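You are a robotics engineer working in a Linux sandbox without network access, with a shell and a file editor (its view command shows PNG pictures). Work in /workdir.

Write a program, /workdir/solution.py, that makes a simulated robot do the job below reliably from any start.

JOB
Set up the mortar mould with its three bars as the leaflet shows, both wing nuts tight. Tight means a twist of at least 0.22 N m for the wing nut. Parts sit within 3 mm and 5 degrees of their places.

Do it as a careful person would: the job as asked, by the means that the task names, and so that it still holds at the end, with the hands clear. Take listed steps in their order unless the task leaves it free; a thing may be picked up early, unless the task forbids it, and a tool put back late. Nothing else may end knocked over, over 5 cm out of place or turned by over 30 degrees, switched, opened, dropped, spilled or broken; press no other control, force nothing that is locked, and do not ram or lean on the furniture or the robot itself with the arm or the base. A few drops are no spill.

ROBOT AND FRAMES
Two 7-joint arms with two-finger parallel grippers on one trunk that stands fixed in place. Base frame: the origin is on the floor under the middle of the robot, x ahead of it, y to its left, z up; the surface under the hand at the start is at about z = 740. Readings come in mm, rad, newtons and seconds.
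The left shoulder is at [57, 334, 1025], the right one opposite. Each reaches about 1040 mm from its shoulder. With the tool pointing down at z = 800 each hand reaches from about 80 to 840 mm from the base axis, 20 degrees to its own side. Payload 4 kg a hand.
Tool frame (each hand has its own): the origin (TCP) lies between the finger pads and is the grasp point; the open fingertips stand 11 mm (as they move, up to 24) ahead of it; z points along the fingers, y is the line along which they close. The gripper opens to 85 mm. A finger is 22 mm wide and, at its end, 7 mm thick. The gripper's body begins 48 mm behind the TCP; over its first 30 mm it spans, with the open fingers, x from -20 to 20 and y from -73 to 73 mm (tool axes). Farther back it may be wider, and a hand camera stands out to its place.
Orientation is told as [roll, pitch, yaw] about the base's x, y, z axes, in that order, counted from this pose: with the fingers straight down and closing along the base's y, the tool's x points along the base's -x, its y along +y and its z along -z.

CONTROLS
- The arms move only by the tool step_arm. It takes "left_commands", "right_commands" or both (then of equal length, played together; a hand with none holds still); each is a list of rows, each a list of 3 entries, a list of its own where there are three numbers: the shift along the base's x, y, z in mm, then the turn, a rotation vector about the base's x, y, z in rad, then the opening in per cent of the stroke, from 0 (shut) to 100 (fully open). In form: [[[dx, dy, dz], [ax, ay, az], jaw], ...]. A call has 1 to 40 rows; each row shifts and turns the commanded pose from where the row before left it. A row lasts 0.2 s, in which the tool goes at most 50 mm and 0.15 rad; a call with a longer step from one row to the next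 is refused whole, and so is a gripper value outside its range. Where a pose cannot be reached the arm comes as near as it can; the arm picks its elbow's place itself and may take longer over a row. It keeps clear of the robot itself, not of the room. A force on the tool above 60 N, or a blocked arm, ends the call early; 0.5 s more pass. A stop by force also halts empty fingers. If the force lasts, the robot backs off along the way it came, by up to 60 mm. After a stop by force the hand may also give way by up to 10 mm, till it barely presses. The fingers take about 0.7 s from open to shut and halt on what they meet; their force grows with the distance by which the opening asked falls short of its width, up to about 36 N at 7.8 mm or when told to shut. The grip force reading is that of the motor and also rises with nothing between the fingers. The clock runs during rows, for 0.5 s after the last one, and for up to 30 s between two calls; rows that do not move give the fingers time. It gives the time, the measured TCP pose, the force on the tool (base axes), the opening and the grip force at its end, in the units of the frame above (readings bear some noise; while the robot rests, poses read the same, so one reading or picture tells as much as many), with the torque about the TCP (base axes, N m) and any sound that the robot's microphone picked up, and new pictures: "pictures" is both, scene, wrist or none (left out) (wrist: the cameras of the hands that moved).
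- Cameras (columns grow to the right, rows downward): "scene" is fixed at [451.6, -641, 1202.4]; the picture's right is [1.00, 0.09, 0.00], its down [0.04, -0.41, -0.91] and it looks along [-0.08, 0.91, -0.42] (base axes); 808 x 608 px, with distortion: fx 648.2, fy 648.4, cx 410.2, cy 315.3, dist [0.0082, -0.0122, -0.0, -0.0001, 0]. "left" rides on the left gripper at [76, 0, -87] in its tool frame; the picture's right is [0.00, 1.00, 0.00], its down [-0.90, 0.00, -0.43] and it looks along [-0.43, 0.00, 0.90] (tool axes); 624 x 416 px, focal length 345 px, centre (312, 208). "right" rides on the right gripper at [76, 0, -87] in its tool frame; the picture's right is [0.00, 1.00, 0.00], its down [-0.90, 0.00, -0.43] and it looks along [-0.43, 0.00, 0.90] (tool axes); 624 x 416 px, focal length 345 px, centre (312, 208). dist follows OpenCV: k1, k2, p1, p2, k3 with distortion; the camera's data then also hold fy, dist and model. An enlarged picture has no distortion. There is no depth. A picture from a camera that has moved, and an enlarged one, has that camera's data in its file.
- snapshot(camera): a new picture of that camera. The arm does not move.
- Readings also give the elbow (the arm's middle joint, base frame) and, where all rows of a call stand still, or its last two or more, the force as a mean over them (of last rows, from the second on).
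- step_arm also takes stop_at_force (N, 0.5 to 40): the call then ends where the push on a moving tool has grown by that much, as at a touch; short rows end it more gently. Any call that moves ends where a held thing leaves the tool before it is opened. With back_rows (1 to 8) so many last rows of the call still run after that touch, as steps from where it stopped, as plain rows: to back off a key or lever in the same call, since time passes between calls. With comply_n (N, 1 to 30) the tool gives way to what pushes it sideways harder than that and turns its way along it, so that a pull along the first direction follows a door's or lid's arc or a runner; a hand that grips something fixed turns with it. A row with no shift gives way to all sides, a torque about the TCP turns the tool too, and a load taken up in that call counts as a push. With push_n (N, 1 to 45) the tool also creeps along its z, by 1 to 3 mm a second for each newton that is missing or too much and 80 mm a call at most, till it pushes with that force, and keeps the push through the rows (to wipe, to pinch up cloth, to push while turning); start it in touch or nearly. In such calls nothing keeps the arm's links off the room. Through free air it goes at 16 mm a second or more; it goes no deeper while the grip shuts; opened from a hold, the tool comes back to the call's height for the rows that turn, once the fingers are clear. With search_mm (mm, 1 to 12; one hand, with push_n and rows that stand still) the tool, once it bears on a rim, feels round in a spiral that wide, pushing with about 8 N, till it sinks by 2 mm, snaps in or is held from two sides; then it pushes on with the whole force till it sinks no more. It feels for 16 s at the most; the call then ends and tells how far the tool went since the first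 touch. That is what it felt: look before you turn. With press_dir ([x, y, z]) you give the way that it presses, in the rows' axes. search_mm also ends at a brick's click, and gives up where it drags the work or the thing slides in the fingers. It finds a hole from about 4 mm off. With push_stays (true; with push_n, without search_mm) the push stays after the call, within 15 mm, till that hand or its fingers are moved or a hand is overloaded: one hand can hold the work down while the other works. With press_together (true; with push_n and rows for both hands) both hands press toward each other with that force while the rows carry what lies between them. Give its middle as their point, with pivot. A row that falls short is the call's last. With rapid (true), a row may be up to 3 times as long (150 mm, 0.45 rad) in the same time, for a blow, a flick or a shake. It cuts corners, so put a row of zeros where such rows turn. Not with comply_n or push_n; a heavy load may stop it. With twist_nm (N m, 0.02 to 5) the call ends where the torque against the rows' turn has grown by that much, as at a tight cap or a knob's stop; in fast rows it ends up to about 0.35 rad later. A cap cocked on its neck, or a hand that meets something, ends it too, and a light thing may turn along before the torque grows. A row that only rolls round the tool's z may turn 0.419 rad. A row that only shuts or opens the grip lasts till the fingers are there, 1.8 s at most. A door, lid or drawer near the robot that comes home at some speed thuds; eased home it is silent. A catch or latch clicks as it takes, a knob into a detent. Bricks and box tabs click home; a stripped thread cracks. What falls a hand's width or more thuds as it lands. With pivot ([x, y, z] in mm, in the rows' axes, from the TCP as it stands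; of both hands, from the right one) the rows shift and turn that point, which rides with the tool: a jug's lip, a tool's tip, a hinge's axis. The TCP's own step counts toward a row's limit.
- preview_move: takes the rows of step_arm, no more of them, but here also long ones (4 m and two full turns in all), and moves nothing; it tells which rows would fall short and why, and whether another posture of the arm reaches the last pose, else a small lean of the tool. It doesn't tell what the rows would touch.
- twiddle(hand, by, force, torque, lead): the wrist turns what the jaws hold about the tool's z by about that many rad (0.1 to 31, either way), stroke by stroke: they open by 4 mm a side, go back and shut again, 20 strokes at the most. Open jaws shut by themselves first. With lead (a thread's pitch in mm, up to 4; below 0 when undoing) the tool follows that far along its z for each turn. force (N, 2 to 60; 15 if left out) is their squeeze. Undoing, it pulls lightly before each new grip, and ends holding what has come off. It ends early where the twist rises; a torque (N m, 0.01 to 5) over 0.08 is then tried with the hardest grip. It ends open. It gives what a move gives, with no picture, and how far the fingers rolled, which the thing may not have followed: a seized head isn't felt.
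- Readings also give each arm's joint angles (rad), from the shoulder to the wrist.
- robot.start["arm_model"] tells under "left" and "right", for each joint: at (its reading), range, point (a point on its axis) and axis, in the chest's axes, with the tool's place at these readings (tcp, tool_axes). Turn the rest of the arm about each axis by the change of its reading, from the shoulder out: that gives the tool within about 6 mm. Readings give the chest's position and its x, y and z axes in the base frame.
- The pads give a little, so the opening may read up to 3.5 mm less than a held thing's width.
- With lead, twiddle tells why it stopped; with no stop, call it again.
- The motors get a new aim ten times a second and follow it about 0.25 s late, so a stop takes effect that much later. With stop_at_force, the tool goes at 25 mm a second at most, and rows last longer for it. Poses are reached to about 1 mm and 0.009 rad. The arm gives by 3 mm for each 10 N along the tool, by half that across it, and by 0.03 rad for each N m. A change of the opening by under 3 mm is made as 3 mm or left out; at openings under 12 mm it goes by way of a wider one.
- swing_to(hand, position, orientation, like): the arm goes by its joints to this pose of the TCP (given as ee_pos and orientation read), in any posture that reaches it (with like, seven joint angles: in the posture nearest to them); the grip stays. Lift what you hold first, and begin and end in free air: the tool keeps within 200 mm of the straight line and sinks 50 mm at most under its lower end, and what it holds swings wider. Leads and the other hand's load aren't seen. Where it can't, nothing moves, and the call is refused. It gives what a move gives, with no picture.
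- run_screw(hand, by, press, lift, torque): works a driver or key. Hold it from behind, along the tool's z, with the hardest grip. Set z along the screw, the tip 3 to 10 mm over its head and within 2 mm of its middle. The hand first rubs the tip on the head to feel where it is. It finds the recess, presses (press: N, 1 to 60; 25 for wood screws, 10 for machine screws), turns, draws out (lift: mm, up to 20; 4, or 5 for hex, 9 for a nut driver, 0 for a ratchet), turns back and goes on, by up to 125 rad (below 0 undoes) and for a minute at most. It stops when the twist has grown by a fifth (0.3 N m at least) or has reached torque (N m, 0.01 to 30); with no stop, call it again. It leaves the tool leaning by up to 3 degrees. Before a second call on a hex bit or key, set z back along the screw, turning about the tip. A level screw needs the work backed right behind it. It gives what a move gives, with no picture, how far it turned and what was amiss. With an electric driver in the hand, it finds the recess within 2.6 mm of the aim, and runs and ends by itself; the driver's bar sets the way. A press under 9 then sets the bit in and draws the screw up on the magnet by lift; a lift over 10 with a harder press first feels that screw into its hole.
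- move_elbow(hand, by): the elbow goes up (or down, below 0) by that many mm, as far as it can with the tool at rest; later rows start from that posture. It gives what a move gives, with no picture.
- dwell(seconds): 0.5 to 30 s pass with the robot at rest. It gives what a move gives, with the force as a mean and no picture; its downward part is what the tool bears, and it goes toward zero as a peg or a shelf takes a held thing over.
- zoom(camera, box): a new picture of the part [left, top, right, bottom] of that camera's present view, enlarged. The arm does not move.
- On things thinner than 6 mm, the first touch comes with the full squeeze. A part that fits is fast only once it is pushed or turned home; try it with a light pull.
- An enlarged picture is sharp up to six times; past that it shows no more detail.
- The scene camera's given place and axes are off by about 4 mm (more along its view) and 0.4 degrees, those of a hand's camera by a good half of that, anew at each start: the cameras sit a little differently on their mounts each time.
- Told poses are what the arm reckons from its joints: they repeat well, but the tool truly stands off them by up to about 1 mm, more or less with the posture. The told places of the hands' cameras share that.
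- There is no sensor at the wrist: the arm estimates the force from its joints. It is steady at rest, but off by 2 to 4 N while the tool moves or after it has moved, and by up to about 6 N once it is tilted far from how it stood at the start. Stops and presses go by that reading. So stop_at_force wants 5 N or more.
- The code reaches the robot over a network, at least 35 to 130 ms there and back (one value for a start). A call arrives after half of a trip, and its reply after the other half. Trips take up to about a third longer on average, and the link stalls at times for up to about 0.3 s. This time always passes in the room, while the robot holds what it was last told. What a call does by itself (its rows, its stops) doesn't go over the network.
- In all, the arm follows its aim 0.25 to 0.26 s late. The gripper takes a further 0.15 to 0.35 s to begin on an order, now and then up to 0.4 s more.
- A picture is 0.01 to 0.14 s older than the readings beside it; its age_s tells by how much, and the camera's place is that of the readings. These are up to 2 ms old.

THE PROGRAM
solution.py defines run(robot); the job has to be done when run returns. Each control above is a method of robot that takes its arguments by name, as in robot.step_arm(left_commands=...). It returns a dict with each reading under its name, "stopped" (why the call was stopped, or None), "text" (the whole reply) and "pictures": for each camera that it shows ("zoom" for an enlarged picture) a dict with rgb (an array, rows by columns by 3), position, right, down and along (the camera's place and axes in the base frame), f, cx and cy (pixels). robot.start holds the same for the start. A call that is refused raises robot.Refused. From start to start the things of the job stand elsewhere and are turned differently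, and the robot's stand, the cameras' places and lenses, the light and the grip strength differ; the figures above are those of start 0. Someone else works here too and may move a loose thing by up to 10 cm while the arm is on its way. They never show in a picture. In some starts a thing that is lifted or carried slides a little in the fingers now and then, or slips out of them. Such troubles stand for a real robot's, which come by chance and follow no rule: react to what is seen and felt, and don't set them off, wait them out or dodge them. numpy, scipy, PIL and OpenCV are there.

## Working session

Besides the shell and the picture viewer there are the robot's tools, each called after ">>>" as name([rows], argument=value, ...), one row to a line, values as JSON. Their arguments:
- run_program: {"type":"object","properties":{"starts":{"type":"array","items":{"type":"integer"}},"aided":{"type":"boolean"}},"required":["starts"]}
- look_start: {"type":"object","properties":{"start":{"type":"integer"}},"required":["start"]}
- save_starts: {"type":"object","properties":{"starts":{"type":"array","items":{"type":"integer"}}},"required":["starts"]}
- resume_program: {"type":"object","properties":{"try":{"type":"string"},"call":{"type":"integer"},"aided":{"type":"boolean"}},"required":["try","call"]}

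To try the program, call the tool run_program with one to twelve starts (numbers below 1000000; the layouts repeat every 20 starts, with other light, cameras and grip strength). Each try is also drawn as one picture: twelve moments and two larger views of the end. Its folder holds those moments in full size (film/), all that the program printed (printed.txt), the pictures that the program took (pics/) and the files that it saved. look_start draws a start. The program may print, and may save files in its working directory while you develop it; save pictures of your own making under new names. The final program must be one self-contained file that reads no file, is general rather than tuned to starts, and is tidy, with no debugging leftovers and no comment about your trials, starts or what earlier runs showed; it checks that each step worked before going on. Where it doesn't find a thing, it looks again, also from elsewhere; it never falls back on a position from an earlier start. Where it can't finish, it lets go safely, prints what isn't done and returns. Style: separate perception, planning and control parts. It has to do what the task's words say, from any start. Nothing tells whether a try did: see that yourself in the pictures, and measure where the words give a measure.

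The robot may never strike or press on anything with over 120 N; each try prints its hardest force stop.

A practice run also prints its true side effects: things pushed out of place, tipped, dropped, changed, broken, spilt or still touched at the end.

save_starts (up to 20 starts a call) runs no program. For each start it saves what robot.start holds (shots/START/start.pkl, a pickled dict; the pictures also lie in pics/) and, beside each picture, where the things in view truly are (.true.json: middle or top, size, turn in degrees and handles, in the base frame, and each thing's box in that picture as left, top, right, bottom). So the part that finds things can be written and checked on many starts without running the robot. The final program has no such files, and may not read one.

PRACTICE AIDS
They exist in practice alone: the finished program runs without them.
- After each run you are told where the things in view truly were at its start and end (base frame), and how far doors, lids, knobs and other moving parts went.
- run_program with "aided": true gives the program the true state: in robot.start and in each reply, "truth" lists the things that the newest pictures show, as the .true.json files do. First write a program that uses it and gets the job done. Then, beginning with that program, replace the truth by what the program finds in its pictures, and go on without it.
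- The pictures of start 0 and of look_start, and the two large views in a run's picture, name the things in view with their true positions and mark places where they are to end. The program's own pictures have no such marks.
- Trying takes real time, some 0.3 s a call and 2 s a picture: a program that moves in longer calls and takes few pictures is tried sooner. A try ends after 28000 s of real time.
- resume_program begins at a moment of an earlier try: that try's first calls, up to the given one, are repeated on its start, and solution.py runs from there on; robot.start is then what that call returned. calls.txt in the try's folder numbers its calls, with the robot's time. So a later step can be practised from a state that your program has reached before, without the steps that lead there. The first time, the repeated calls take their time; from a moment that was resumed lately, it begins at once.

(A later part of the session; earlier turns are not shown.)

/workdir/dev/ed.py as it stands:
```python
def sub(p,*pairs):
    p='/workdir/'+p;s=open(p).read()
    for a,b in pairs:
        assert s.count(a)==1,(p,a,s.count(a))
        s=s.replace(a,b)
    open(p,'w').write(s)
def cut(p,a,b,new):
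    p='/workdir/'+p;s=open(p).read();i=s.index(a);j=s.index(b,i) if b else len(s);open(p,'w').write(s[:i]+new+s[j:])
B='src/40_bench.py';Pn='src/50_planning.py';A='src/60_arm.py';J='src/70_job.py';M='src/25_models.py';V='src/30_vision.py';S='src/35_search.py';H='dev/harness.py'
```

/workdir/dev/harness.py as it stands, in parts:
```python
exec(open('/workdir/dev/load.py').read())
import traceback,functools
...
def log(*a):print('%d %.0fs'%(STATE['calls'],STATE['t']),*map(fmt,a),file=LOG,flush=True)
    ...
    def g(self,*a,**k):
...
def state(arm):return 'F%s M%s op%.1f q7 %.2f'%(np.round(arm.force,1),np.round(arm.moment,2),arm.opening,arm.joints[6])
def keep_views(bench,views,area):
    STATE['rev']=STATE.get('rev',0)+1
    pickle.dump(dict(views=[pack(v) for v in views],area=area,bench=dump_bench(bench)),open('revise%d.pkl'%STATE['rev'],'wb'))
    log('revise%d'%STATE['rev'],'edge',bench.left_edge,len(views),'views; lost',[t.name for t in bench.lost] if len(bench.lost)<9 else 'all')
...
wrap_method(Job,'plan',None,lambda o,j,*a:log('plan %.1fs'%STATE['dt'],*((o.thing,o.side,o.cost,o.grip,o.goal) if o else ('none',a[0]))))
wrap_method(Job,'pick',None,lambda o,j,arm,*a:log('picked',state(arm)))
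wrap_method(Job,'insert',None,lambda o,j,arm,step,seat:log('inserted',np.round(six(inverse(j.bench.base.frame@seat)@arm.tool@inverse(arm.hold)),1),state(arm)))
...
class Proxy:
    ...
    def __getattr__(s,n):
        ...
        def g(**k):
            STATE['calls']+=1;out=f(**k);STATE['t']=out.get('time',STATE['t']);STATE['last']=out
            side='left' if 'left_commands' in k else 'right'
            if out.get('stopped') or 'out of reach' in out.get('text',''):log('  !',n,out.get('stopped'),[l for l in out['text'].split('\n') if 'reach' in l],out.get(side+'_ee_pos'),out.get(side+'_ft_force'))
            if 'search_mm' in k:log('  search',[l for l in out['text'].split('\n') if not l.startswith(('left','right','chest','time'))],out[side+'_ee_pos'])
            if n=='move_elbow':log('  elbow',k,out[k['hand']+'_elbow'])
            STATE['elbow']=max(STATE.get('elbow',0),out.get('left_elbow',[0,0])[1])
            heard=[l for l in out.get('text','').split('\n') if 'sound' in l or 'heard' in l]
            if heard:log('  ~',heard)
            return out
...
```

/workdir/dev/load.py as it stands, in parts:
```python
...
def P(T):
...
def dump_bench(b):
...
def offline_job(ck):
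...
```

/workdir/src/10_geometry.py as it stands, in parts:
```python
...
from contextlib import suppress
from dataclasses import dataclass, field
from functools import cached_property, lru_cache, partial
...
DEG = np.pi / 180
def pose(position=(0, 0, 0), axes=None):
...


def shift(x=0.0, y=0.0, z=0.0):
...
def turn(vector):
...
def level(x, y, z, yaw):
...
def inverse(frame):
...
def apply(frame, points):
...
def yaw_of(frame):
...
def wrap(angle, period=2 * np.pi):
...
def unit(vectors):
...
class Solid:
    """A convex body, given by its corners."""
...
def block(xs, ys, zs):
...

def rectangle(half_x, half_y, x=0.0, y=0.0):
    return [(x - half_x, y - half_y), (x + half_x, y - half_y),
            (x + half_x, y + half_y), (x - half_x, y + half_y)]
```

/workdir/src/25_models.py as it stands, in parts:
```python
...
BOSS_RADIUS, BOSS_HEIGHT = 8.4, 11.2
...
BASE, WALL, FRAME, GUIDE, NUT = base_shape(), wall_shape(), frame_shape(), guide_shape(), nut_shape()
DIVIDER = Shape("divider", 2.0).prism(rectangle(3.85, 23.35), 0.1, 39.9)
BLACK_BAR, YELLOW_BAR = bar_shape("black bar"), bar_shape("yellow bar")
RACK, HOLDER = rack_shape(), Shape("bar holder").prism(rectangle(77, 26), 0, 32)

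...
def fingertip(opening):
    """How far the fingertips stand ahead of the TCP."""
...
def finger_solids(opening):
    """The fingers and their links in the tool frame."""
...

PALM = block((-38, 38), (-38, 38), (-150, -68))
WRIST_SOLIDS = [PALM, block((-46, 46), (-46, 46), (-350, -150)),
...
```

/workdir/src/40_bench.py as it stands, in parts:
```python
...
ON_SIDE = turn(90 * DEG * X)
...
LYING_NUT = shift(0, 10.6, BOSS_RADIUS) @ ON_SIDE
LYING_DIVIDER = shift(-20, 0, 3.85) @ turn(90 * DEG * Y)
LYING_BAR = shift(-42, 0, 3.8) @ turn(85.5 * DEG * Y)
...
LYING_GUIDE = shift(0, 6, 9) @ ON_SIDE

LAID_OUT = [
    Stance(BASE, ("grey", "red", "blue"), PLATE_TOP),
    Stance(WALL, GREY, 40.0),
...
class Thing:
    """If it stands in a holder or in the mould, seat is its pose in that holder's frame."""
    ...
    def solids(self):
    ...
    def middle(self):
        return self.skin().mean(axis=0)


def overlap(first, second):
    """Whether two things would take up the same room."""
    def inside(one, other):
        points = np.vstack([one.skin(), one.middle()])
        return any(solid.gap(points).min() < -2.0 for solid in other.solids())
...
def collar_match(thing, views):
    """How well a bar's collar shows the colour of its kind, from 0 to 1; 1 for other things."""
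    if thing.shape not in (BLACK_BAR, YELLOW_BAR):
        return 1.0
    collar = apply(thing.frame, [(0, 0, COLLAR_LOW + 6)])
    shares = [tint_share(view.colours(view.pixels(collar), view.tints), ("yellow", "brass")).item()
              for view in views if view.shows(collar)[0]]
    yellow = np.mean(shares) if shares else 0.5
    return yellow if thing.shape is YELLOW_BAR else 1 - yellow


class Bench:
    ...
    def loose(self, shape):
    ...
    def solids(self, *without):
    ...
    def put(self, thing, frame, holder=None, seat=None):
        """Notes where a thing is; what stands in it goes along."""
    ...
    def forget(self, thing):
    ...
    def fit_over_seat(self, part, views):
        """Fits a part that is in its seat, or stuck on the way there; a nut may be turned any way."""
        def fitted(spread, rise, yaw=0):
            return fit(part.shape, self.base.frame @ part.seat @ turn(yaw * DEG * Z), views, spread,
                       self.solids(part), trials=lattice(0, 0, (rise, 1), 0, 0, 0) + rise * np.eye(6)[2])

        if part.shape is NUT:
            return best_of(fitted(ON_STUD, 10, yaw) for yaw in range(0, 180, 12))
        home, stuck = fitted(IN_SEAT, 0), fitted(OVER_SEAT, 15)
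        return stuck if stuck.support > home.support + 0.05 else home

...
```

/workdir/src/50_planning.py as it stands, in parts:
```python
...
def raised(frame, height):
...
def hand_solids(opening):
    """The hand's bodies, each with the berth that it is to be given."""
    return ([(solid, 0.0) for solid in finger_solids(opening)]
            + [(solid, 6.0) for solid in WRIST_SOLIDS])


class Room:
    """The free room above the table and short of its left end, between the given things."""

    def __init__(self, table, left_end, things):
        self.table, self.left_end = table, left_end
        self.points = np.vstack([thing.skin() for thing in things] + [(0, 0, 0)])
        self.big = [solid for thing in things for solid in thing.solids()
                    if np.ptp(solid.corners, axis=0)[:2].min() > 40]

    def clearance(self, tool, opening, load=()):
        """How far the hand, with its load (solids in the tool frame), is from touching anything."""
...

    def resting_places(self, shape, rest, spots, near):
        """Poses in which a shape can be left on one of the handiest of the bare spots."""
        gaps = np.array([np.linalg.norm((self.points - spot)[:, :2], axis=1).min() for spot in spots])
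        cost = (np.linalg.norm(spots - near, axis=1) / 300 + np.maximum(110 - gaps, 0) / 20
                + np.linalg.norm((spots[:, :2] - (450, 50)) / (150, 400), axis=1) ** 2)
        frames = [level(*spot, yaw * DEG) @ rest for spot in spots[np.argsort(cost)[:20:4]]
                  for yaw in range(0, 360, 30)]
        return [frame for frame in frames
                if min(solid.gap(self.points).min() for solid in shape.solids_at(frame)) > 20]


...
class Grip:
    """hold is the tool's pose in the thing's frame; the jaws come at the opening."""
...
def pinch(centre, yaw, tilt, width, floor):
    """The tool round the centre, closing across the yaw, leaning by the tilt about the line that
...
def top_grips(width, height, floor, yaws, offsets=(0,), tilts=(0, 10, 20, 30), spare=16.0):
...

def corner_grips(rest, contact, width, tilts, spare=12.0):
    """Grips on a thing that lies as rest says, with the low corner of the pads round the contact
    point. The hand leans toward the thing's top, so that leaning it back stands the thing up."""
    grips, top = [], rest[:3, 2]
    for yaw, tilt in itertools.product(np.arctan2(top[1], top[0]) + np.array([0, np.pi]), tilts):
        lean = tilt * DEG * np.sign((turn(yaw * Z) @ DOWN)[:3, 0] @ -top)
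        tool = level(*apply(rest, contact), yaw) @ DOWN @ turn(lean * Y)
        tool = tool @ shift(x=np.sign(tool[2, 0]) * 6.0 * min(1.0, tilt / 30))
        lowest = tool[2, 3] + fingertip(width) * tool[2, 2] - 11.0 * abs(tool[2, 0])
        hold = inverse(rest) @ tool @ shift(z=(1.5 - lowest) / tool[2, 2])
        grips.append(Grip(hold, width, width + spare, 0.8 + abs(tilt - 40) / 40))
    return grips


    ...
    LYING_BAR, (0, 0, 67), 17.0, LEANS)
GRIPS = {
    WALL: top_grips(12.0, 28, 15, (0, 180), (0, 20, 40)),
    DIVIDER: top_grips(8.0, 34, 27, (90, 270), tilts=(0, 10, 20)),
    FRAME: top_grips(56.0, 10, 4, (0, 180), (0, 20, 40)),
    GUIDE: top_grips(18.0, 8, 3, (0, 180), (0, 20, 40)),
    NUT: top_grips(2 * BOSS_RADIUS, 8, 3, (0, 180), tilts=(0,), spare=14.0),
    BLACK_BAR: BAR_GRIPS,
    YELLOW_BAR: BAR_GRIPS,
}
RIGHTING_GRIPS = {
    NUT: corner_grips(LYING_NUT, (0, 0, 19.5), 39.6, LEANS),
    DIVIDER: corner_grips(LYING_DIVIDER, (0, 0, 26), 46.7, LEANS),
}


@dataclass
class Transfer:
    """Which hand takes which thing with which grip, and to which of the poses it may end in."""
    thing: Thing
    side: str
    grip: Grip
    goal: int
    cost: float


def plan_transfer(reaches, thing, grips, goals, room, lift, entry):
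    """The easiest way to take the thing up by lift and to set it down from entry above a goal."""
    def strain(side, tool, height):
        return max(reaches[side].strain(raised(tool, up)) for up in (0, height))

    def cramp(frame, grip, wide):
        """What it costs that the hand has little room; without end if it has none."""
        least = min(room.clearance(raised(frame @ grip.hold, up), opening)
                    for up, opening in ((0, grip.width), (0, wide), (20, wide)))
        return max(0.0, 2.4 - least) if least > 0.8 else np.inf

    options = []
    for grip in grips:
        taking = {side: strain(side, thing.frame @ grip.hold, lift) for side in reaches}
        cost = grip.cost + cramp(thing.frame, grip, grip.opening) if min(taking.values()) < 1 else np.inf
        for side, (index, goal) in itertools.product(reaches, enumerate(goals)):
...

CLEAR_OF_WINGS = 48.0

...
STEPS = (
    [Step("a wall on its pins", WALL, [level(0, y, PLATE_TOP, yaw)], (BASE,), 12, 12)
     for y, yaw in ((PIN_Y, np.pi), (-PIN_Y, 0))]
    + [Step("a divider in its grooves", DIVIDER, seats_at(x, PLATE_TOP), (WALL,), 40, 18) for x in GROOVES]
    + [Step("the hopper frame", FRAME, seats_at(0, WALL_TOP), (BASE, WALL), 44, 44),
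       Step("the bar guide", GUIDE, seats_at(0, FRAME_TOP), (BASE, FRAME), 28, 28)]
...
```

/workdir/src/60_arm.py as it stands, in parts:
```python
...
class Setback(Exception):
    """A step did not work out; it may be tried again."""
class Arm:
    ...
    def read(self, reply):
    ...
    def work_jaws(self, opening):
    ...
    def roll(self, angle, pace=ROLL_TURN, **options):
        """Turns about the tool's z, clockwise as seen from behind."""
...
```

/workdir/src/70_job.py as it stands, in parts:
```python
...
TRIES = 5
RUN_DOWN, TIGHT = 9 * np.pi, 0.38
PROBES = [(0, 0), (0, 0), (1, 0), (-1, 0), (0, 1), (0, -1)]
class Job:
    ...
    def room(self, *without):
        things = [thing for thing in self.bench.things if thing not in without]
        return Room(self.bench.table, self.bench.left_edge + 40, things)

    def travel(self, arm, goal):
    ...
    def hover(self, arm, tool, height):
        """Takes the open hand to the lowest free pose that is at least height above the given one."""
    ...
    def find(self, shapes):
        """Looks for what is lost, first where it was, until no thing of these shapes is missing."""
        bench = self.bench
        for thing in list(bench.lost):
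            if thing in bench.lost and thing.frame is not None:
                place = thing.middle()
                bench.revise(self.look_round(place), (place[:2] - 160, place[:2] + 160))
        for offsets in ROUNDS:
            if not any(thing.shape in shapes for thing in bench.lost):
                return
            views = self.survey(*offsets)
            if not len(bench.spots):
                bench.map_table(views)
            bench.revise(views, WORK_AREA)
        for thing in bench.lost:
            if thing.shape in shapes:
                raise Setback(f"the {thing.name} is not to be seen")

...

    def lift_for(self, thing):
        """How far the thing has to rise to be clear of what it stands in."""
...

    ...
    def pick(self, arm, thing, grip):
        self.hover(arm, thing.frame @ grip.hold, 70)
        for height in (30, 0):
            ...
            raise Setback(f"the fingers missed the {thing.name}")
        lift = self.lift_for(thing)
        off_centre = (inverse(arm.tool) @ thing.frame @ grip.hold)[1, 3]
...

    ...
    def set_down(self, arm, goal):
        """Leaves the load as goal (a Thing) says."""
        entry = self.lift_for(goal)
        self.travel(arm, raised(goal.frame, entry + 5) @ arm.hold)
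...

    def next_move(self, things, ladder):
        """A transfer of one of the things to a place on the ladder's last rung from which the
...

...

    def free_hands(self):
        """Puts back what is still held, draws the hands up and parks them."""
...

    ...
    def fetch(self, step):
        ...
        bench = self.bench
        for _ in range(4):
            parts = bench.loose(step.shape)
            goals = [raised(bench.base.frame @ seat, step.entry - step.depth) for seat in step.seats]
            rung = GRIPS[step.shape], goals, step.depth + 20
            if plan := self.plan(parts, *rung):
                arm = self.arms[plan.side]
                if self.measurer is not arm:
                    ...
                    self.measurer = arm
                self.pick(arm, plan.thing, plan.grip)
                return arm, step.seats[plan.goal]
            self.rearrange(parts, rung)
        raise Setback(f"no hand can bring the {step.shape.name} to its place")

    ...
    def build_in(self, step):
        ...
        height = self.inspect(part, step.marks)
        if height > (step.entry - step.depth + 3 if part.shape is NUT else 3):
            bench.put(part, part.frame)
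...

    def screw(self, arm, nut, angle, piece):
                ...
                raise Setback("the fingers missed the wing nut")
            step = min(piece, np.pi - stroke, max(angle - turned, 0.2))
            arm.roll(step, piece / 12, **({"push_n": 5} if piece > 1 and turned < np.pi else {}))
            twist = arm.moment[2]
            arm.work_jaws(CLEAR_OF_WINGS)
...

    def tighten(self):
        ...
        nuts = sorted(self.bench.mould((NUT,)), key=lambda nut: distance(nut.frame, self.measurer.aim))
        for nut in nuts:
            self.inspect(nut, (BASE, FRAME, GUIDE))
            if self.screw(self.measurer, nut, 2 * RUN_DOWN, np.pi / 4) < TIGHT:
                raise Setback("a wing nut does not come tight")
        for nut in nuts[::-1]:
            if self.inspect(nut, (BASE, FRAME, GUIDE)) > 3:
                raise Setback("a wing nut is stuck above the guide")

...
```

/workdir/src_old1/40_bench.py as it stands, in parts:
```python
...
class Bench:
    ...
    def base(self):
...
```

View /tmp/a.png

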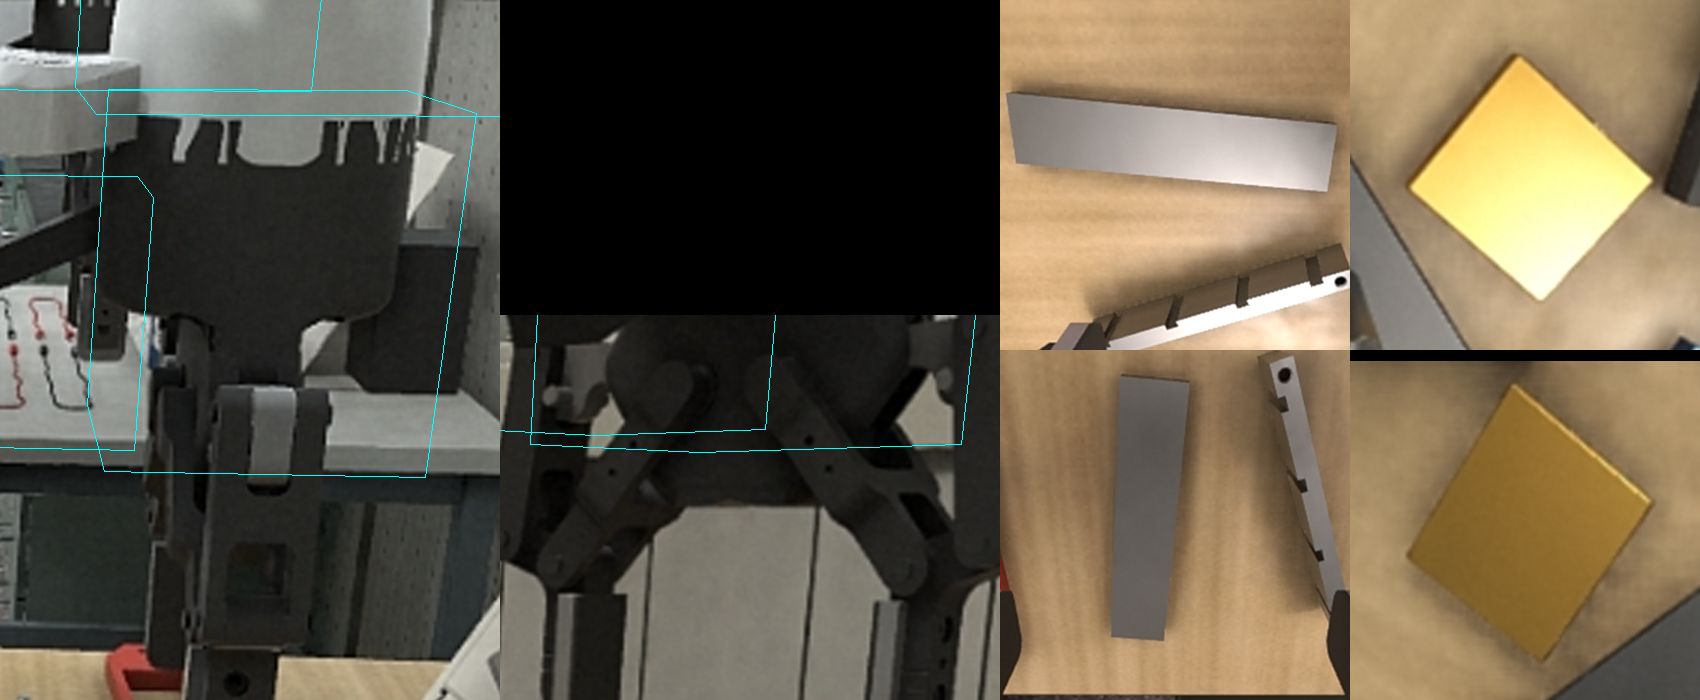

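```bash
cd /workdir; cp -r src src_old2; python3 - <<'E'
exec(open('dev/ed.py').read())
sub('src/10_geometry.py',("def rectangle(",'''def drum(radius, zs):
    return Solid([(radius * np.cos(angle), radius * np.sin(angle), z)
                  for angle in np.arange(12) * np.pi / 6 for z in zs])


def rectangle('''))
cut(M,"PALM = block",None,'''PALM = block((-20, 20), (-38, 38), (-100, -54))
WRIST_SOLIDS = [PALM, drum(39, (-150, -96)), drum(48, (-350, -150)),
                block((30, 102), (-24, 24), (-130, -70)), block((0, 85), (-48, 48), (-215, -155))]
''')
sub(M,('RACK, HOLDER = rack','BARS = (BLACK_BAR, YELLOW_BAR)\nRACK, HOLDER = rack'))
sub(B,("if thing.shape not in (BLACK_BAR, YELLOW_BAR):","if thing.shape not in BARS:"),
 ("stuck.support > home.support + 0.05","0.85 * stuck.support > home.support"))
cut(Pn,"def corner_grips","CLEAR_OF_WINGS",'''GRIPS = {
    WALL: top_grips(12.0, 28, 15, (0, 180), (0, 20, 40)),
    DIVIDER: top_grips(8.0, 34, 27, (90, 270), tilts=(0, 10, 20)),
    FRAME: top_grips(56.0, 10, 4, (0, 180), (0, 20, 40)),
    GUIDE: top_grips(18.0, 8, 3, (0, 180), (0, 20, 40)),
    NUT: top_grips(2 * BOSS_RADIUS, 8, 3, (0, 180), tilts=(0,), spare=14.0),
    **dict.fromkeys(BARS, top_grips(17.0, 68, 61, range(0, 360, 30), tilts=(0, 15, 30))),
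}

# Where else a part can be pinched: a point between the pads, the way they close and its width there.
PINCHES = {
    WALL: [((x, 0, 20), *across) for x in (0, -30, 30) for across in ((Y, 12.0), (Z, 40.0))],
    DIVIDER: [((0, 0, 26), Y, 46.7), ((0, 0, 32), X, 7.7)]
    + [((0, 6 * side, 20), Z, 39.8) for side in (-1, 1)] + [((0, 16 * side, 20), X, 7.7) for side in (-1, 1)],
    FRAME: [((x, 0, 8), Y, 56.0) for x in (0, -40, 40)]
    + [((0, 24.5 * side, 8), *across) for side in (-1, 1) for across in ((Y, 7.0), (Z, 16.0))],
    GUIDE: [((x, 0, 6), *across) for x in (0, -30, 30, -65, 65) for across in ((Y, 18.0), (Z, 12.0))],
    NUT: [((0, 0, 19.5), X, 39.6), ((0, 0, 6), Y, 2 * BOSS_RADIUS), ((0, 0, 9), Z, 18.0)],
    **dict.fromkeys(BARS, [((0, 0, 67), turn(angle * DEG * Z)[:3, 0], 17.0) for angle in range(0, 180, 30)]),
}
LEANS = (0, -15, 15, -30, 30, -40, 40, -45, 45, -50, 50, -58, 58)

# The ways to leave a part on the table; a regrip in each of them leads on to the one before.
RESTS = {
    WALL: [pose(), on_end(WALL)],
    DIVIDER: [pose(), LYING_DIVIDER],
    FRAME: [pose(), on_end(FRAME)],
    GUIDE: [pose(), on_end(GUIDE)],
    NUT: [pose(), LYING_NUT],
    **dict.fromkeys(BARS, [LYING_BAR]),
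}


def free_grips(thing, spare=12.0):
    """Grips on a thing however it lies, with the pads' low corner round the pinch's point and as
    deep as stays above the thing's underside."""
    grips, skin, own = [], thing.skin(), Room(-np.inf, np.inf, [thing])
    for (contact, axis, width), side in itertools.product(PINCHES[thing.shape], (-1, 1)):
        point, closing = apply(thing.frame, contact), side * thing.frame[:3, :3] @ axis
        if abs(closing[2]) > 0.7:
            continue
        ahead = unit(closing * closing[2] - Z)
        floor = skin[np.linalg.norm((skin - point)[:, :2], axis=1) < width / 2 + 14, 2].min() + 1.4
        tips = np.vstack([solid.corners for opening in (width, width + spare) for solid in finger_solids(opening)])
        for lean in LEANS:
            tool = pose(point, np.column_stack([np.cross(closing, ahead), closing, ahead])) @ turn(lean * DEG * Y)
            tool = tool @ shift(x=np.sign(tool[2, 0]) * min(6.0, abs(lean) / 5), z=-fingertip(width))
            depth = min(8.0, (floor - apply(tool, tips)[:, 2].min()) / tool[2, 2])
            tool = tool @ shift(z=depth)
            if depth > -2.0 and own.clearance(tool, width + spare) > 1.0:
                cost = 0.5 + np.linalg.norm(contact[:2]) / 30 + max(0.0, 3.0 - depth) / 6
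                grips.append(Grip(inverse(thing.frame) @ tool, width, width + spare, cost))
    return grips


@dataclass
class Transfer:
    """Which hand takes which thing, seen as lying in the frame, with which grip, and to which of
    the poses that it may end in."""
    thing: Thing
    frame: np.ndarray
    side: str
    grip: Grip
    goal: int
    cost: float


def plan_transfer(reaches, thing, goals, room, entry, building):
    """The easiest way to take the thing up and to set it down from entry above one of the goals."""
    def strain(side, tool, height):
        most = max(reaches[side].strain(raised(tool, up)) for up in (0, height))
        return 2 * most ** 2 if most < 1 else np.inf

    def cramp(tool, grip, wide):
        """What it costs that the hand has little room; without end if it has none."""
        least = min(room.clearance(raised(tool, up), opening)
                    for up, opening in ((0, grip.width), (0, wide), (20, wide)))
        return max(0.0, 2.4 - least) if least > 0.8 else np.inf

    takes, shape = [], thing.shape
    for frame in likenesses(shape, thing.frame) if goals else ():
        free = free_grips(Thing(shape, frame)) if shape in BARS or not building else []
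        for grip in GRIPS[shape] + free:
            tool = frame @ grip.hold
            leans = 1 + np.array([tool[2, 2], (goals[0] @ grip.hold)[2, 2]])
            if leans.max() < 0.52:
                cost = grip.cost + 3 * leans @ leans + cramp(tool, grip, grip.opening)
                takes += [Transfer(thing, frame, side, grip, 0, cost + strain(side, tool, thing.lift()))
                          for side in reaches]
    best, least = None, np.inf
    for take in sorted(takes, key=lambda take: take.cost):
        for index, goal in enumerate(goals):
            if take.cost >= least:
                return best
            cost = take.cost + strain(take.side, goal @ take.grip.hold, entry)
            if cost < least:
                cost += cramp(goal @ take.grip.hold, take.grip, take.grip.release)
            if cost < least:
                best, least = replace(take, goal=index, cost=cost), cost
    return best


def plan_drag(reaches, thing, room):
    """Which hand can press on the thing with shut fingers, from where, and the shift that draws
    it farthest into the open. None if there is no such way."""
    def gap(move):
        return min(solid.gap(room.points - move).min() for solid in thing.solids())

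    def free(side, tool, move):
        return all(reaches[side].strain(tool) < 0.9 and room.clearance(tool, 0) > 1.5
                   for tool in (raised(tool, 20), tool, pose(move / 2) @ tool, pose(move) @ tool))

    moves = [length * turn(angle * DEG * Z)[:3, 0] for length in (40, 80) for angle in range(0, 360, 20)]
    moves = [move for move in moves if min(gap(part * move) for part in (0.1, 0.3, 0.6, 1)) > min(gap(0), 1) - 1
             and np.linalg.norm(room.spots - thing.middle() - move, axis=1).min() < 120]
    skin = thing.skin()
    for move in sorted(moves, key=lambda move: np.linalg.norm(move) / 20 - min(gap(move), 50))[:8]:
        for lean, (contact, _, _) in itertools.product((0, -20, 20), PINCHES[thing.shape][:4]):
            point = apply(thing.frame, contact)
            near = np.linalg.norm((skin - point)[:, :2], axis=1)
            top = skin[near < near.min() + 10, 2].max()
            for yaw, side in itertools.product(range(0, 360, 30), reaches):
                tool = pinch(point, yaw * DEG, lean * DEG, 0, top)
                if free(side, tool, move):
                    return side, tool, move
    return None


''')
sub(Pn,("def __init__(self, table, left_end, things):\n        self.table, self.left_end = table, left_end\n",
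 "def __init__(self, things, table=-np.inf, left_end=np.inf, spots=None):\n        self.table, self.left_end, self.spots = table, left_end, spots\n"),
 ("Room(-np.inf, np.inf, [thing])","Room([thing])"),
 ("def resting_places(self, shape, rest, spots, near):","def resting_places(self, shape, rest, near):"),
 ("        gaps = np.array([np.linalg","        spots = self.spots\n        gaps = np.array([np.linalg"),
 ("(solid, 6.0) for solid in WRIST","(solid, 5.0) for solid in WRIST"))
sub('src/10_geometry.py',("dataclass, field","dataclass, field, replace"))
sub(B,("""        return self.skin().mean(axis=0)
""",'''        return self.skin().mean(axis=0)

    def lift(self):
        """How far it has to rise to be clear of what it stands in."""
        sunk = self.holder.skin()[:, 2].max() - self.skin()[:, 2].min() if self.holder else 0.0
        return 15.0 + max(sunk, 0.0)
'''),("\nLAID_OUT = [",'''

def on_end(shape):
    length, _, height = shape.skin.max(axis=0)
    return shift(-height / 2, 0, length) @ turn(90 * DEG * Y)


def likenesses(shape, frame):
    """The pose and, for a part whose top is just like its bottom, the same pose turned over."""
    if shape not in (WALL, DIVIDER, FRAME, GUIDE):
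        return [frame]
    return [frame, frame @ shift(z=np.ptp(shape.skin[:, 2])) @ turn(np.pi * Y)]


LAID_OUT = ['''))
sub(J,("""        things = [thing for thing in self.bench.things if thing not in without]
        return Room(self.bench.table, self.bench.left_edge + 40, things)
""","""        bench = self.bench
        things = [thing for thing in bench.things + bench.lost if thing.frame is not None and thing not in without]
        return Room(things, bench.table, bench.left_edge + 40, bench.spots)
"""))
cut(J,"    def lift_for","        self.hover(arm, thing.frame @ grip.hold, 70)",'''    def plan(self, things, goals, entry, building):
        plans = [plan_transfer(self.reaches, thing, goals, self.room(thing), entry, building) for thing in things]
        return min(filter(None, plans), key=lambda plan: plan.cost, default=None)

    def pick(self, plan):
        arm, thing, grip = self.arms[plan.side], plan.thing, plan.grip
        thing.frame = plan.frame
''')
sub(J,("lift = self.lift_for(thing)","lift = thing.lift()"),("entry = self.lift_for(goal)","entry = goal.lift()"))
cut(J,"    def next_move","    def free_hands",'''    def drag(self, thing):
        """Draws a thing that cannot be gripped into the open, by pressing on it with shut fingers."""
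        plan = plan_drag(self.reaches, thing, self.room(thing))
        if plan is None:
            self.bench.forget(thing)
            raise Setback(f"the {thing.name} cannot be gripped where it lies")
        side, tool, move = plan
        arm = self.arms[side]
        self.hover(arm, tool, 50)
        self.bench.forget(thing)
        arm.work_jaws(0)
        arm.move(raised(tool, 10), pace=5, stop_at_force=10)
        arm.move(raised(arm.aim, -14), pace=2, stop_at_force=6)
        arm.move(pose(move) @ arm.aim, pace=5, push_n=10, press_dir=[0, 0, -1])
        thing.frame, arm.aim = pose(move) @ thing.frame, arm.tool
        arm.move(raised(arm.aim, 30))

    def next_move(self, things, ladder):
        """A transfer of one of the things to a place on the ladder's last rung from which the rungs
        before it can be reached in turn. A rung is its places and the height of entry over them."""
        places, entry = ladder[-1]
        while plan := self.plan(things, places, entry, len(ladder) == 1):
            if len(ladder) == 1 or self.next_move([Thing(plan.thing.shape, places[plan.goal])], ladder[:-1]):
                return plan
            places.pop(plan.goal)
        return None

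    def rearrange(self, things, seats):
        """Moves one of the things so that it is a step nearer to the seats (the ladder's first rung)."""
        shape, ladder = things[0].shape, [seats]
        for rest in RESTS[shape]:
            places = self.room().resting_places(shape, rest, things[0].middle())
            ladder.append((places, 20))
            if plan := self.next_move(things, ladder):
                self.pick(plan)
                return self.set_down(self.arms[plan.side], Thing(shape, places[plan.goal]))
        self.drag(things[0])

''')
sub(J,("""        for _ in range(4):
            parts = bench.loose(step.shape)
""","""        for _ in range(5):
            self.find((BASE, step.shape))
            parts = bench.loose(step.shape)
"""),("""            rung = GRIPS[step.shape], goals, step.depth + 20
            if plan := self.plan(parts, *rung):
""","""            if plan := self.plan(parts, goals, step.depth + 20, True):
"""),("self.pick(arm, plan.thing, plan.grip)\n                return arm","self.pick(plan)\n                return arm"),
("self.rearrange(parts, rung)","self.rearrange(parts, (goals, step.depth + 20))"),
("if part.shape is NUT else 3):","if part.shape is NUT else 6):"))
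cut(J,"            step = min(piece","            twist = arm.moment[2]",'''            before, push = yaw_of(arm.aim), {"push_n": 5} if piece > 1 and turned < np.pi else {}
            if not arm.roll(min(piece, np.pi - stroke), piece / 16, twist_nm=TIGHT - 0.03, **push):
                arm.roll(0.05)
            step = wrap(before - yaw_of(arm.aim) - 1) + 1
''')
sub(J,("RUN_DOWN, TIGHT = 9 * np.pi, 0.38","RUN_DOWN, TIGHT = 9.2 * np.pi, 0.38"),
("        for nut in nuts:\n            self.inspect","        for nut in nuts + nuts[:1]:\n            self.inspect"),
("        for nut in nuts[::-1]:\n","        for nut in nuts:\n"))
sub(H,("out.get(side+'_ee_pos'),out.get(side+'_ft_force'))","out.get(side+'_ee_pos'),out.get(side+'_ft_force'),'reach' in out['text'] and out.get(side+'_joint angles'))"),
("lambda o,j,arm,*a:log('picked',state(arm)))","lambda o,j,p:log('picked',state(j.arms[p.side])))\nwrap_method(Job,'drag',lambda j,t:log('drag',t,t.frame),lambda o,j,t:log('dragged to',t.frame))\nwrap_method(Job,'set_down',None,lambda o,j,arm,g:log('set down',g,g.frame))"),
("bench=dump_bench(bench)),open(","bench=dump_bench(bench),truth=STATE.get('truth')),open("),
("STATE['last']=out\n","STATE['last']=out\n            if out.get('truth'):STATE['truth']=out['truth']\n"))
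E
cat > /tmp/t1.py <<'E'
exec(open('/workdir/dev/load.py').read())
def attempt(j,step,thing=None):
    b=j.bench;goals=[raised(b.base.frame@x,step.entry-step.depth) for x in step.seats]
    for k in range(4):
        t=time.time();parts=[thing] if thing else b.loose(step.shape);p=j.plan(parts,goals,step.depth+20,True)
        if p:print(' build',p.side,'%.2f'%p.cost,P(p.frame@p.grip.hold),'%.1fs'%(time.time()-t));return
        ladder=[(goals,step.depth+20)]
        for rest in RESTS[step.shape]:
            places=j.room().resting_places(step.shape,rest,parts[0].middle());ladder.append((places,20))
            if p:=j.next_move(parts,ladder):break
        if p:print(' move',len(ladder)-1,p.side,'%.2f'%p.cost,p.grip.width,P(p.frame@p.grip.hold),P(places[p.goal]@p.grip.hold),'%.1fs'%(time.time()-t));b.put(p.thing,places[p.goal]);continue
        d=plan_drag(j.reaches,parts[0],j.room(parts[0]));print(' drag',d and (d[0],P(d[1]),d[2]),'%.1fs'%(time.time()-t))
        if not d:return
        b.put(parts[0],pose(d[2])@parts[0].frame)
import warnings;warnings.simplefilter('ignore')
print('nut');attempt(offline_job('runs/024_start10/ck_9.pkl'),STEPS[9])
print('divider');attempt(offline_job('runs/024_start9/ck_5.pkl'),STEPS[5])
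print('wall');attempt(offline_job('runs/022_start0/ck_1.pkl'),STEPS[1])
print('guide');j=offline_job('runs/022_start1/ck_7.pkl');g=j.bench.loose(GUIDE)[0];g.frame=level(473,77,740,-92*DEG);attempt(j,STEPS[7])
print('guide side');j=offline_job('runs/022_start1/ck_7.pkl');g=j.bench.loose(GUIDE)[0];g.frame=g.frame@LYING_GUIDE;attempt(j,STEPS[7])
print('frame side');j=offline_job('runs/022_start1/ck_6.pkl');g=j.bench.loose(FRAME)[0];g.frame=g.frame@shift(0,8,28)@ON_SIDE;attempt(j,STEPS[6])
print('bar');j=offline_job('runs/024_start11/ck_12.pkl');g=j.bench.loose(YELLOW_BAR)[0];j.bench.put(g,level(500,-10,740,1)@LYING_BAR);attempt(j,STEPS[11])
E
python3 /tmp/t1.py
```

```text
nut
 move 2 left 2.40 39.6 [662.3 153.3 764.1 | -180.0 0.0 -22.2] [427.7 -25.6 764.1 | -180.0 0.0 -150.0] 4.6s
 move 1 left 2.01 39.6 [433.6 -22.1 765.9 | 180.0 40.0 30.0] [344.9 -158.7 766.3 | 180.0 -50.0 30.0] 0.3s
 build left 0.00 [360.0 -150.0 767.4 | 180.0 0.0 -60.0] 0.0s
divider
 move 2 right 2.59 46.7 [380.0 -0.9 763.3 | 180.0 0.0 -98.4] [545.2 -213.0 763.1 | 180.0 -0.0 150.0] 1.0s
 move 1 right 2.78 46.7 [550.1 -215.8 765.7 | 180.0 30.0 -30.0] [540.0 -381.8 771.7 | -180.0 -60.0 90.0] 0.2s
 build right 1.02 [540.0 -360.0 791.5 | 180.0 0.0 -0.0] 0.0s
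wall
 move 2 left 2.44 40.0 [476.5 557.8 765.6 | 180.0 40.0 -95.2] [459.9 -12.8 842.8 | 180.0 -50.0 -120.0] 1.0s
 build right 2.52 [431.2 -19.1 861.9 | 180.0 60.0 150.0] 0.1s
guide
 drag ('left', '[473.0 77.0 776.2 | 180.0 0.0 180.0]', array([-61.28,  51.42,   0.  ])) 1.8s
 build right 0.01 [411.7 128.4 767.4 | 180.0 0.0 88.0] 0.3s
guide side
 move 2 left 1.96 12.0 [387.0 105.1 767.5 | 180.0 -40.0 -104.5] [440.9 345.8 869.5 | 180.0 50.0 120.0] 1.9s
 build right 2.02 [429.5 318.2 874.5 | -180.0 60.0 -150.0] 0.1s
frame side
 move 2 left 1.83 16.0 [607.5 388.7 808.4 | 180.0 -45.0 75.1] [429.8 365.0 869.4 | 180.0 45.0 120.0] 1.9s
 build right 2.07 [433.7 320.6 871.7 | -180.0 60.0 -150.0] 0.1s
bar
 build left 2.10 [515.6 14.3 768.1 | 180.0 30.0 57.3] 0.1s
```

```bash
cd /workdir && ls && wc -l src/*.py && cat solution.py && cat dev/harness.py && cat lg
```

```text
dev
lg
pics
runs
shots
solution.py
src
src_old1
src_old2
start0
summ.py
  130 src/10_geometry.py
  141 src/20_shapes.py
  124 src/25_models.py
  196 src/30_vision.py
  120 src/35_search.py
  271 src/40_bench.py
  340 src/50_planning.py
  120 src/60_arm.py
  377 src/70_job.py
    9 src/90_main.py
 1828 total
exec(open('/workdir/dev/harness.py').read())
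def run(robot):dev_run(robot)
exec(open('/workdir/dev/load.py').read())
import traceback,functools
LOG=open('log.txt','a');STATE={'calls':0,'t':0,'n':0,'depth':0,'keep':True}
def fmt(a):
    if isinstance(a,(float,np.floating)):return '%.2f'%a
    if isinstance(a,(Thing,Shape)):return a.name
    if isinstance(a,Arm):return a.side[0].upper()
    if isinstance(a,Step):return a.title
    if isinstance(a,np.ndarray) and a.shape==(4,4):return P(a)
    if isinstance(a,Grip):return 'grip'+P(a.hold)
    if isinstance(a,(list,tuple)) and a and isinstance(a[0],(Thing,Shape)):return '/'.join(x.name for x in a)
    return str(a)
def log(*a):print('%d %.0fs'%(STATE['calls'],STATE['t']),*map(fmt,a),file=LOG,flush=True)
def print_(*a,**k):
    if not k:log('PRINT',*a)
    _print(*a,**k)
import builtins;_print=builtins.print;print=print_
_fit=fit
def fit(shape,frame,views,*a,**k):
    f=_fit(shape,frame,views,*a,**k)
    if len(views)==1 and shape.name!='pads' and not(len(a) and a[0] is ON_STUD and f.support<.68):
        fr=sys._getframe(1)
        while fr.f_code.co_name in('<genexpr>','fit_either_way','fit_over_seat','best_of','fitted'):fr=fr.f_back
        others=k.get('others',a[1] if len(a)>1 else ())
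        STATE['n']+=1
        log('  #%d'%STATE['n'],fr.f_code.co_name,shape.name,'sup %.2f n%d'%(f.support,f.seen),np.round(six(inverse(frame)@f.frame),1))
        if STATE['keep']:
            os.makedirs('dbg',exist_ok=True)
            cv2.imwrite('dbg/%03d.jpg'%STATE['n'],draw(views[0],[Trace(views[0],shape,f.frame,others).search(2)],1.5),[1,80])
            pickle.dump(dict(call=STATE['calls'],view={**pack(views[0]),'rgb':None,'png':cv2.imencode('.png',views[0].rgb.astype(np.uint8))[1]},shape=shape.name,frame=frame,result=f.frame,others=[(s.corners.astype('f4'),s.planes.astype('f4')) for s in others]),open('dbg/%03d.pkl'%STATE['n'],'wb'))
    return f
def wrap_method(cls,name,before=None,after=None):
    f=getattr(cls,name)
    def g(self,*a,**k):
        if before:before(self,*a,**k)
        t=time.process_time();out=f(self,*a,**k);STATE['dt']=time.process_time()-t
        if after:after(out,self,*a,**k)
        return out
    setattr(cls,name,g)
def state(arm):return 'F%s M%s op%.1f q7 %.2f'%(np.round(arm.force,1),np.round(arm.moment,2),arm.opening,arm.joints[6])
def keep_views(bench,views,area):
    STATE['rev']=STATE.get('rev',0)+1
    pickle.dump(dict(views=[pack(v) for v in views],area=area,bench=dump_bench(bench),truth=STATE.get('truth')),open('revise%d.pkl'%STATE['rev'],'wb'))
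    log('revise%d'%STATE['rev'],'edge',bench.left_edge,len(views),'views; lost',[t.name for t in bench.lost] if len(bench.lost)<9 else 'all')
_accept=Bench.accept
def accept(self,s):
    s=sorted(s,key=lambda p:-p[0]);before=list(self.lost);_accept(self,s)
    got=[t for t in before if t not in self.lost];used=[any(x.frame is t.frame for t in got) for m,x in s]
    if s:log('  accept','; '.join('%s %.2f %s'%(x.name,m,np.round(x.frame[:3,3]).astype(int) if len(before)<5 else '') for (m,x),u in zip(s,used) if u),'| rejected',' '.join('%s %.2f'%(x.name,m) for (m,x) in [p for p,u in zip(s,used) if not u][:3]))
Bench.accept=accept
wrap_method(Bench,'revise',keep_views,lambda o,b,*a:log('  revised in %.0fs; lost'%STATE['dt'],[t.name for t in b.lost]))
wrap_method(Bench,'above_seat',None,lambda o,b,t,*a:log('  above_seat',t,o))
wrap_method(Job,'plan',None,lambda o,j,*a:log('plan %.1fs'%STATE['dt'],*((o.thing,o.side,o.cost,o.grip,o.goal) if o else ('none',a[0]))))
wrap_method(Job,'pick',None,lambda o,j,p:log('picked',state(j.arms[p.side])))
wrap_method(Job,'drag',lambda j,t:log('drag',t,t.frame),lambda o,j,t:log('dragged to',t.frame))
wrap_method(Job,'set_down',None,lambda o,j,arm,g:log('set down',g,g.frame))
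wrap_method(Job,'insert',None,lambda o,j,arm,step,seat:log('inserted',np.round(six(inverse(j.bench.base.frame@seat)@arm.tool@inverse(arm.hold)),1),state(arm)))
def TWIST(arm,turned,twist):log('  twist %.2f at %.1f half-turns'%(twist,turned/np.pi),'op%.1f'%arm.opening)
class Proxy:
    def __init__(s,r):s.r=r;s.start=r.start;s.Refused=r.Refused
    def __getattr__(s,n):
        f=getattr(s.r,n)
        def g(**k):
            STATE['calls']+=1;out=f(**k);STATE['t']=out.get('time',STATE['t']);STATE['last']=out
            if out.get('truth'):STATE['truth']=out['truth']
            side='left' if 'left_commands' in k else 'right'
            if out.get('stopped') or 'out of reach' in out.get('text',''):log('  !',n,out.get('stopped'),[l for l in out['text'].split('\n') if 'reach' in l],out.get(side+'_ee_pos'),out.get(side+'_ft_force'),'reach' in out['text'] and out.get(side+'_joint angles'))
            if 'search_mm' in k:log('  search',[l for l in out['text'].split('\n') if not l.startswith(('left','right','chest','time'))],out[side+'_ee_pos'])
            if n=='move_elbow':log('  elbow',k,out[k['hand']+'_elbow'])
            STATE['elbow']=max(STATE.get('elbow',0),out.get('left_elbow',[0,0])[1])
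            heard=[l for l in out.get('text','').split('\n') if 'sound' in l or 'heard' in l]
            if heard:log('  ~',heard)
            return out
        return g
def save(job,tag):
    d=dict(calls=STATE['calls'],start={k:v for k,v in job.start.items() if k!='truth'},bench=dump_bench(job.bench),measurer=job.measurer and job.measurer.side,
      arms={s:dict(aim=a.aim,jaw=a.jaw,lens=a.camera.lens,wood=a.camera.wood) for s,a in job.arms.items()})
    d['start']['pictures']={c:{k:v for k,v in p.items() if k!='rgb'} for c,p in d['start']['pictures'].items()}
    pickle.dump(d,open(f'ck_{tag}.pkl','wb'))
def begin(robot,ck=None):
    r=Proxy(robot)
    if ck is None:
        job=Job(r);job.start=r.start;return job
    d=pickle.load(open(ck,'rb'));r.start=d['start'];job=Job(r);job.start=r.start;STATE['calls']=d['calls']
    job.bench=load_bench(d['bench']);job.measurer=job.arms.get(d['measurer']);job.reaches['left'].leftmost=job.reaches['right'].leftmost=job.bench.left_edge-110
    for s,a in job.arms.items():
        x=d['arms'][s];a.aim,a.jaw,a.camera.lens,a.camera.wood=x['aim'],x['jaw'],x['lens'],x['wood']
        a.rest(1)
    return job
def dev_run(robot,ck=None,first=0,last=99,prepare=None):
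    try:
        job=begin(robot,ck);steps=job.tasks()[first:last]
        if prepare:prepare(job)
        while steps:
            save(job,first);log('==',first,steps[0][0]);first+=1
            if not job.carry_out(*steps[0]):break
            steps.pop(0)
        job.withdraw()
        print("Not done: " + "; ".join(t for t,_ in steps) if steps else "The mould is set up.")
        log('cpu',time.process_time(),'elbow y',STATE['elbow'],'edge',job.bench.left_edge)
    except Exception:log(traceback.format_exc());_print('CRASH')
#!/bin/bash
d=${1:-$(ls -d /workdir/runs/* | tail -1)}
sed -e 's/stopped in row \([0-9]*\) ([a-z]* hand): the force on the tool changed by as much as was asked; the commanded pose now lies on the row.s line, as far along as the tool got/TOUCH@\1/' -e 's/np.float..//g' -e 's/  */ /g' $d/log.txt | grep -v '! step_arm TOUCH' | cut -c1-${W:-330}
```

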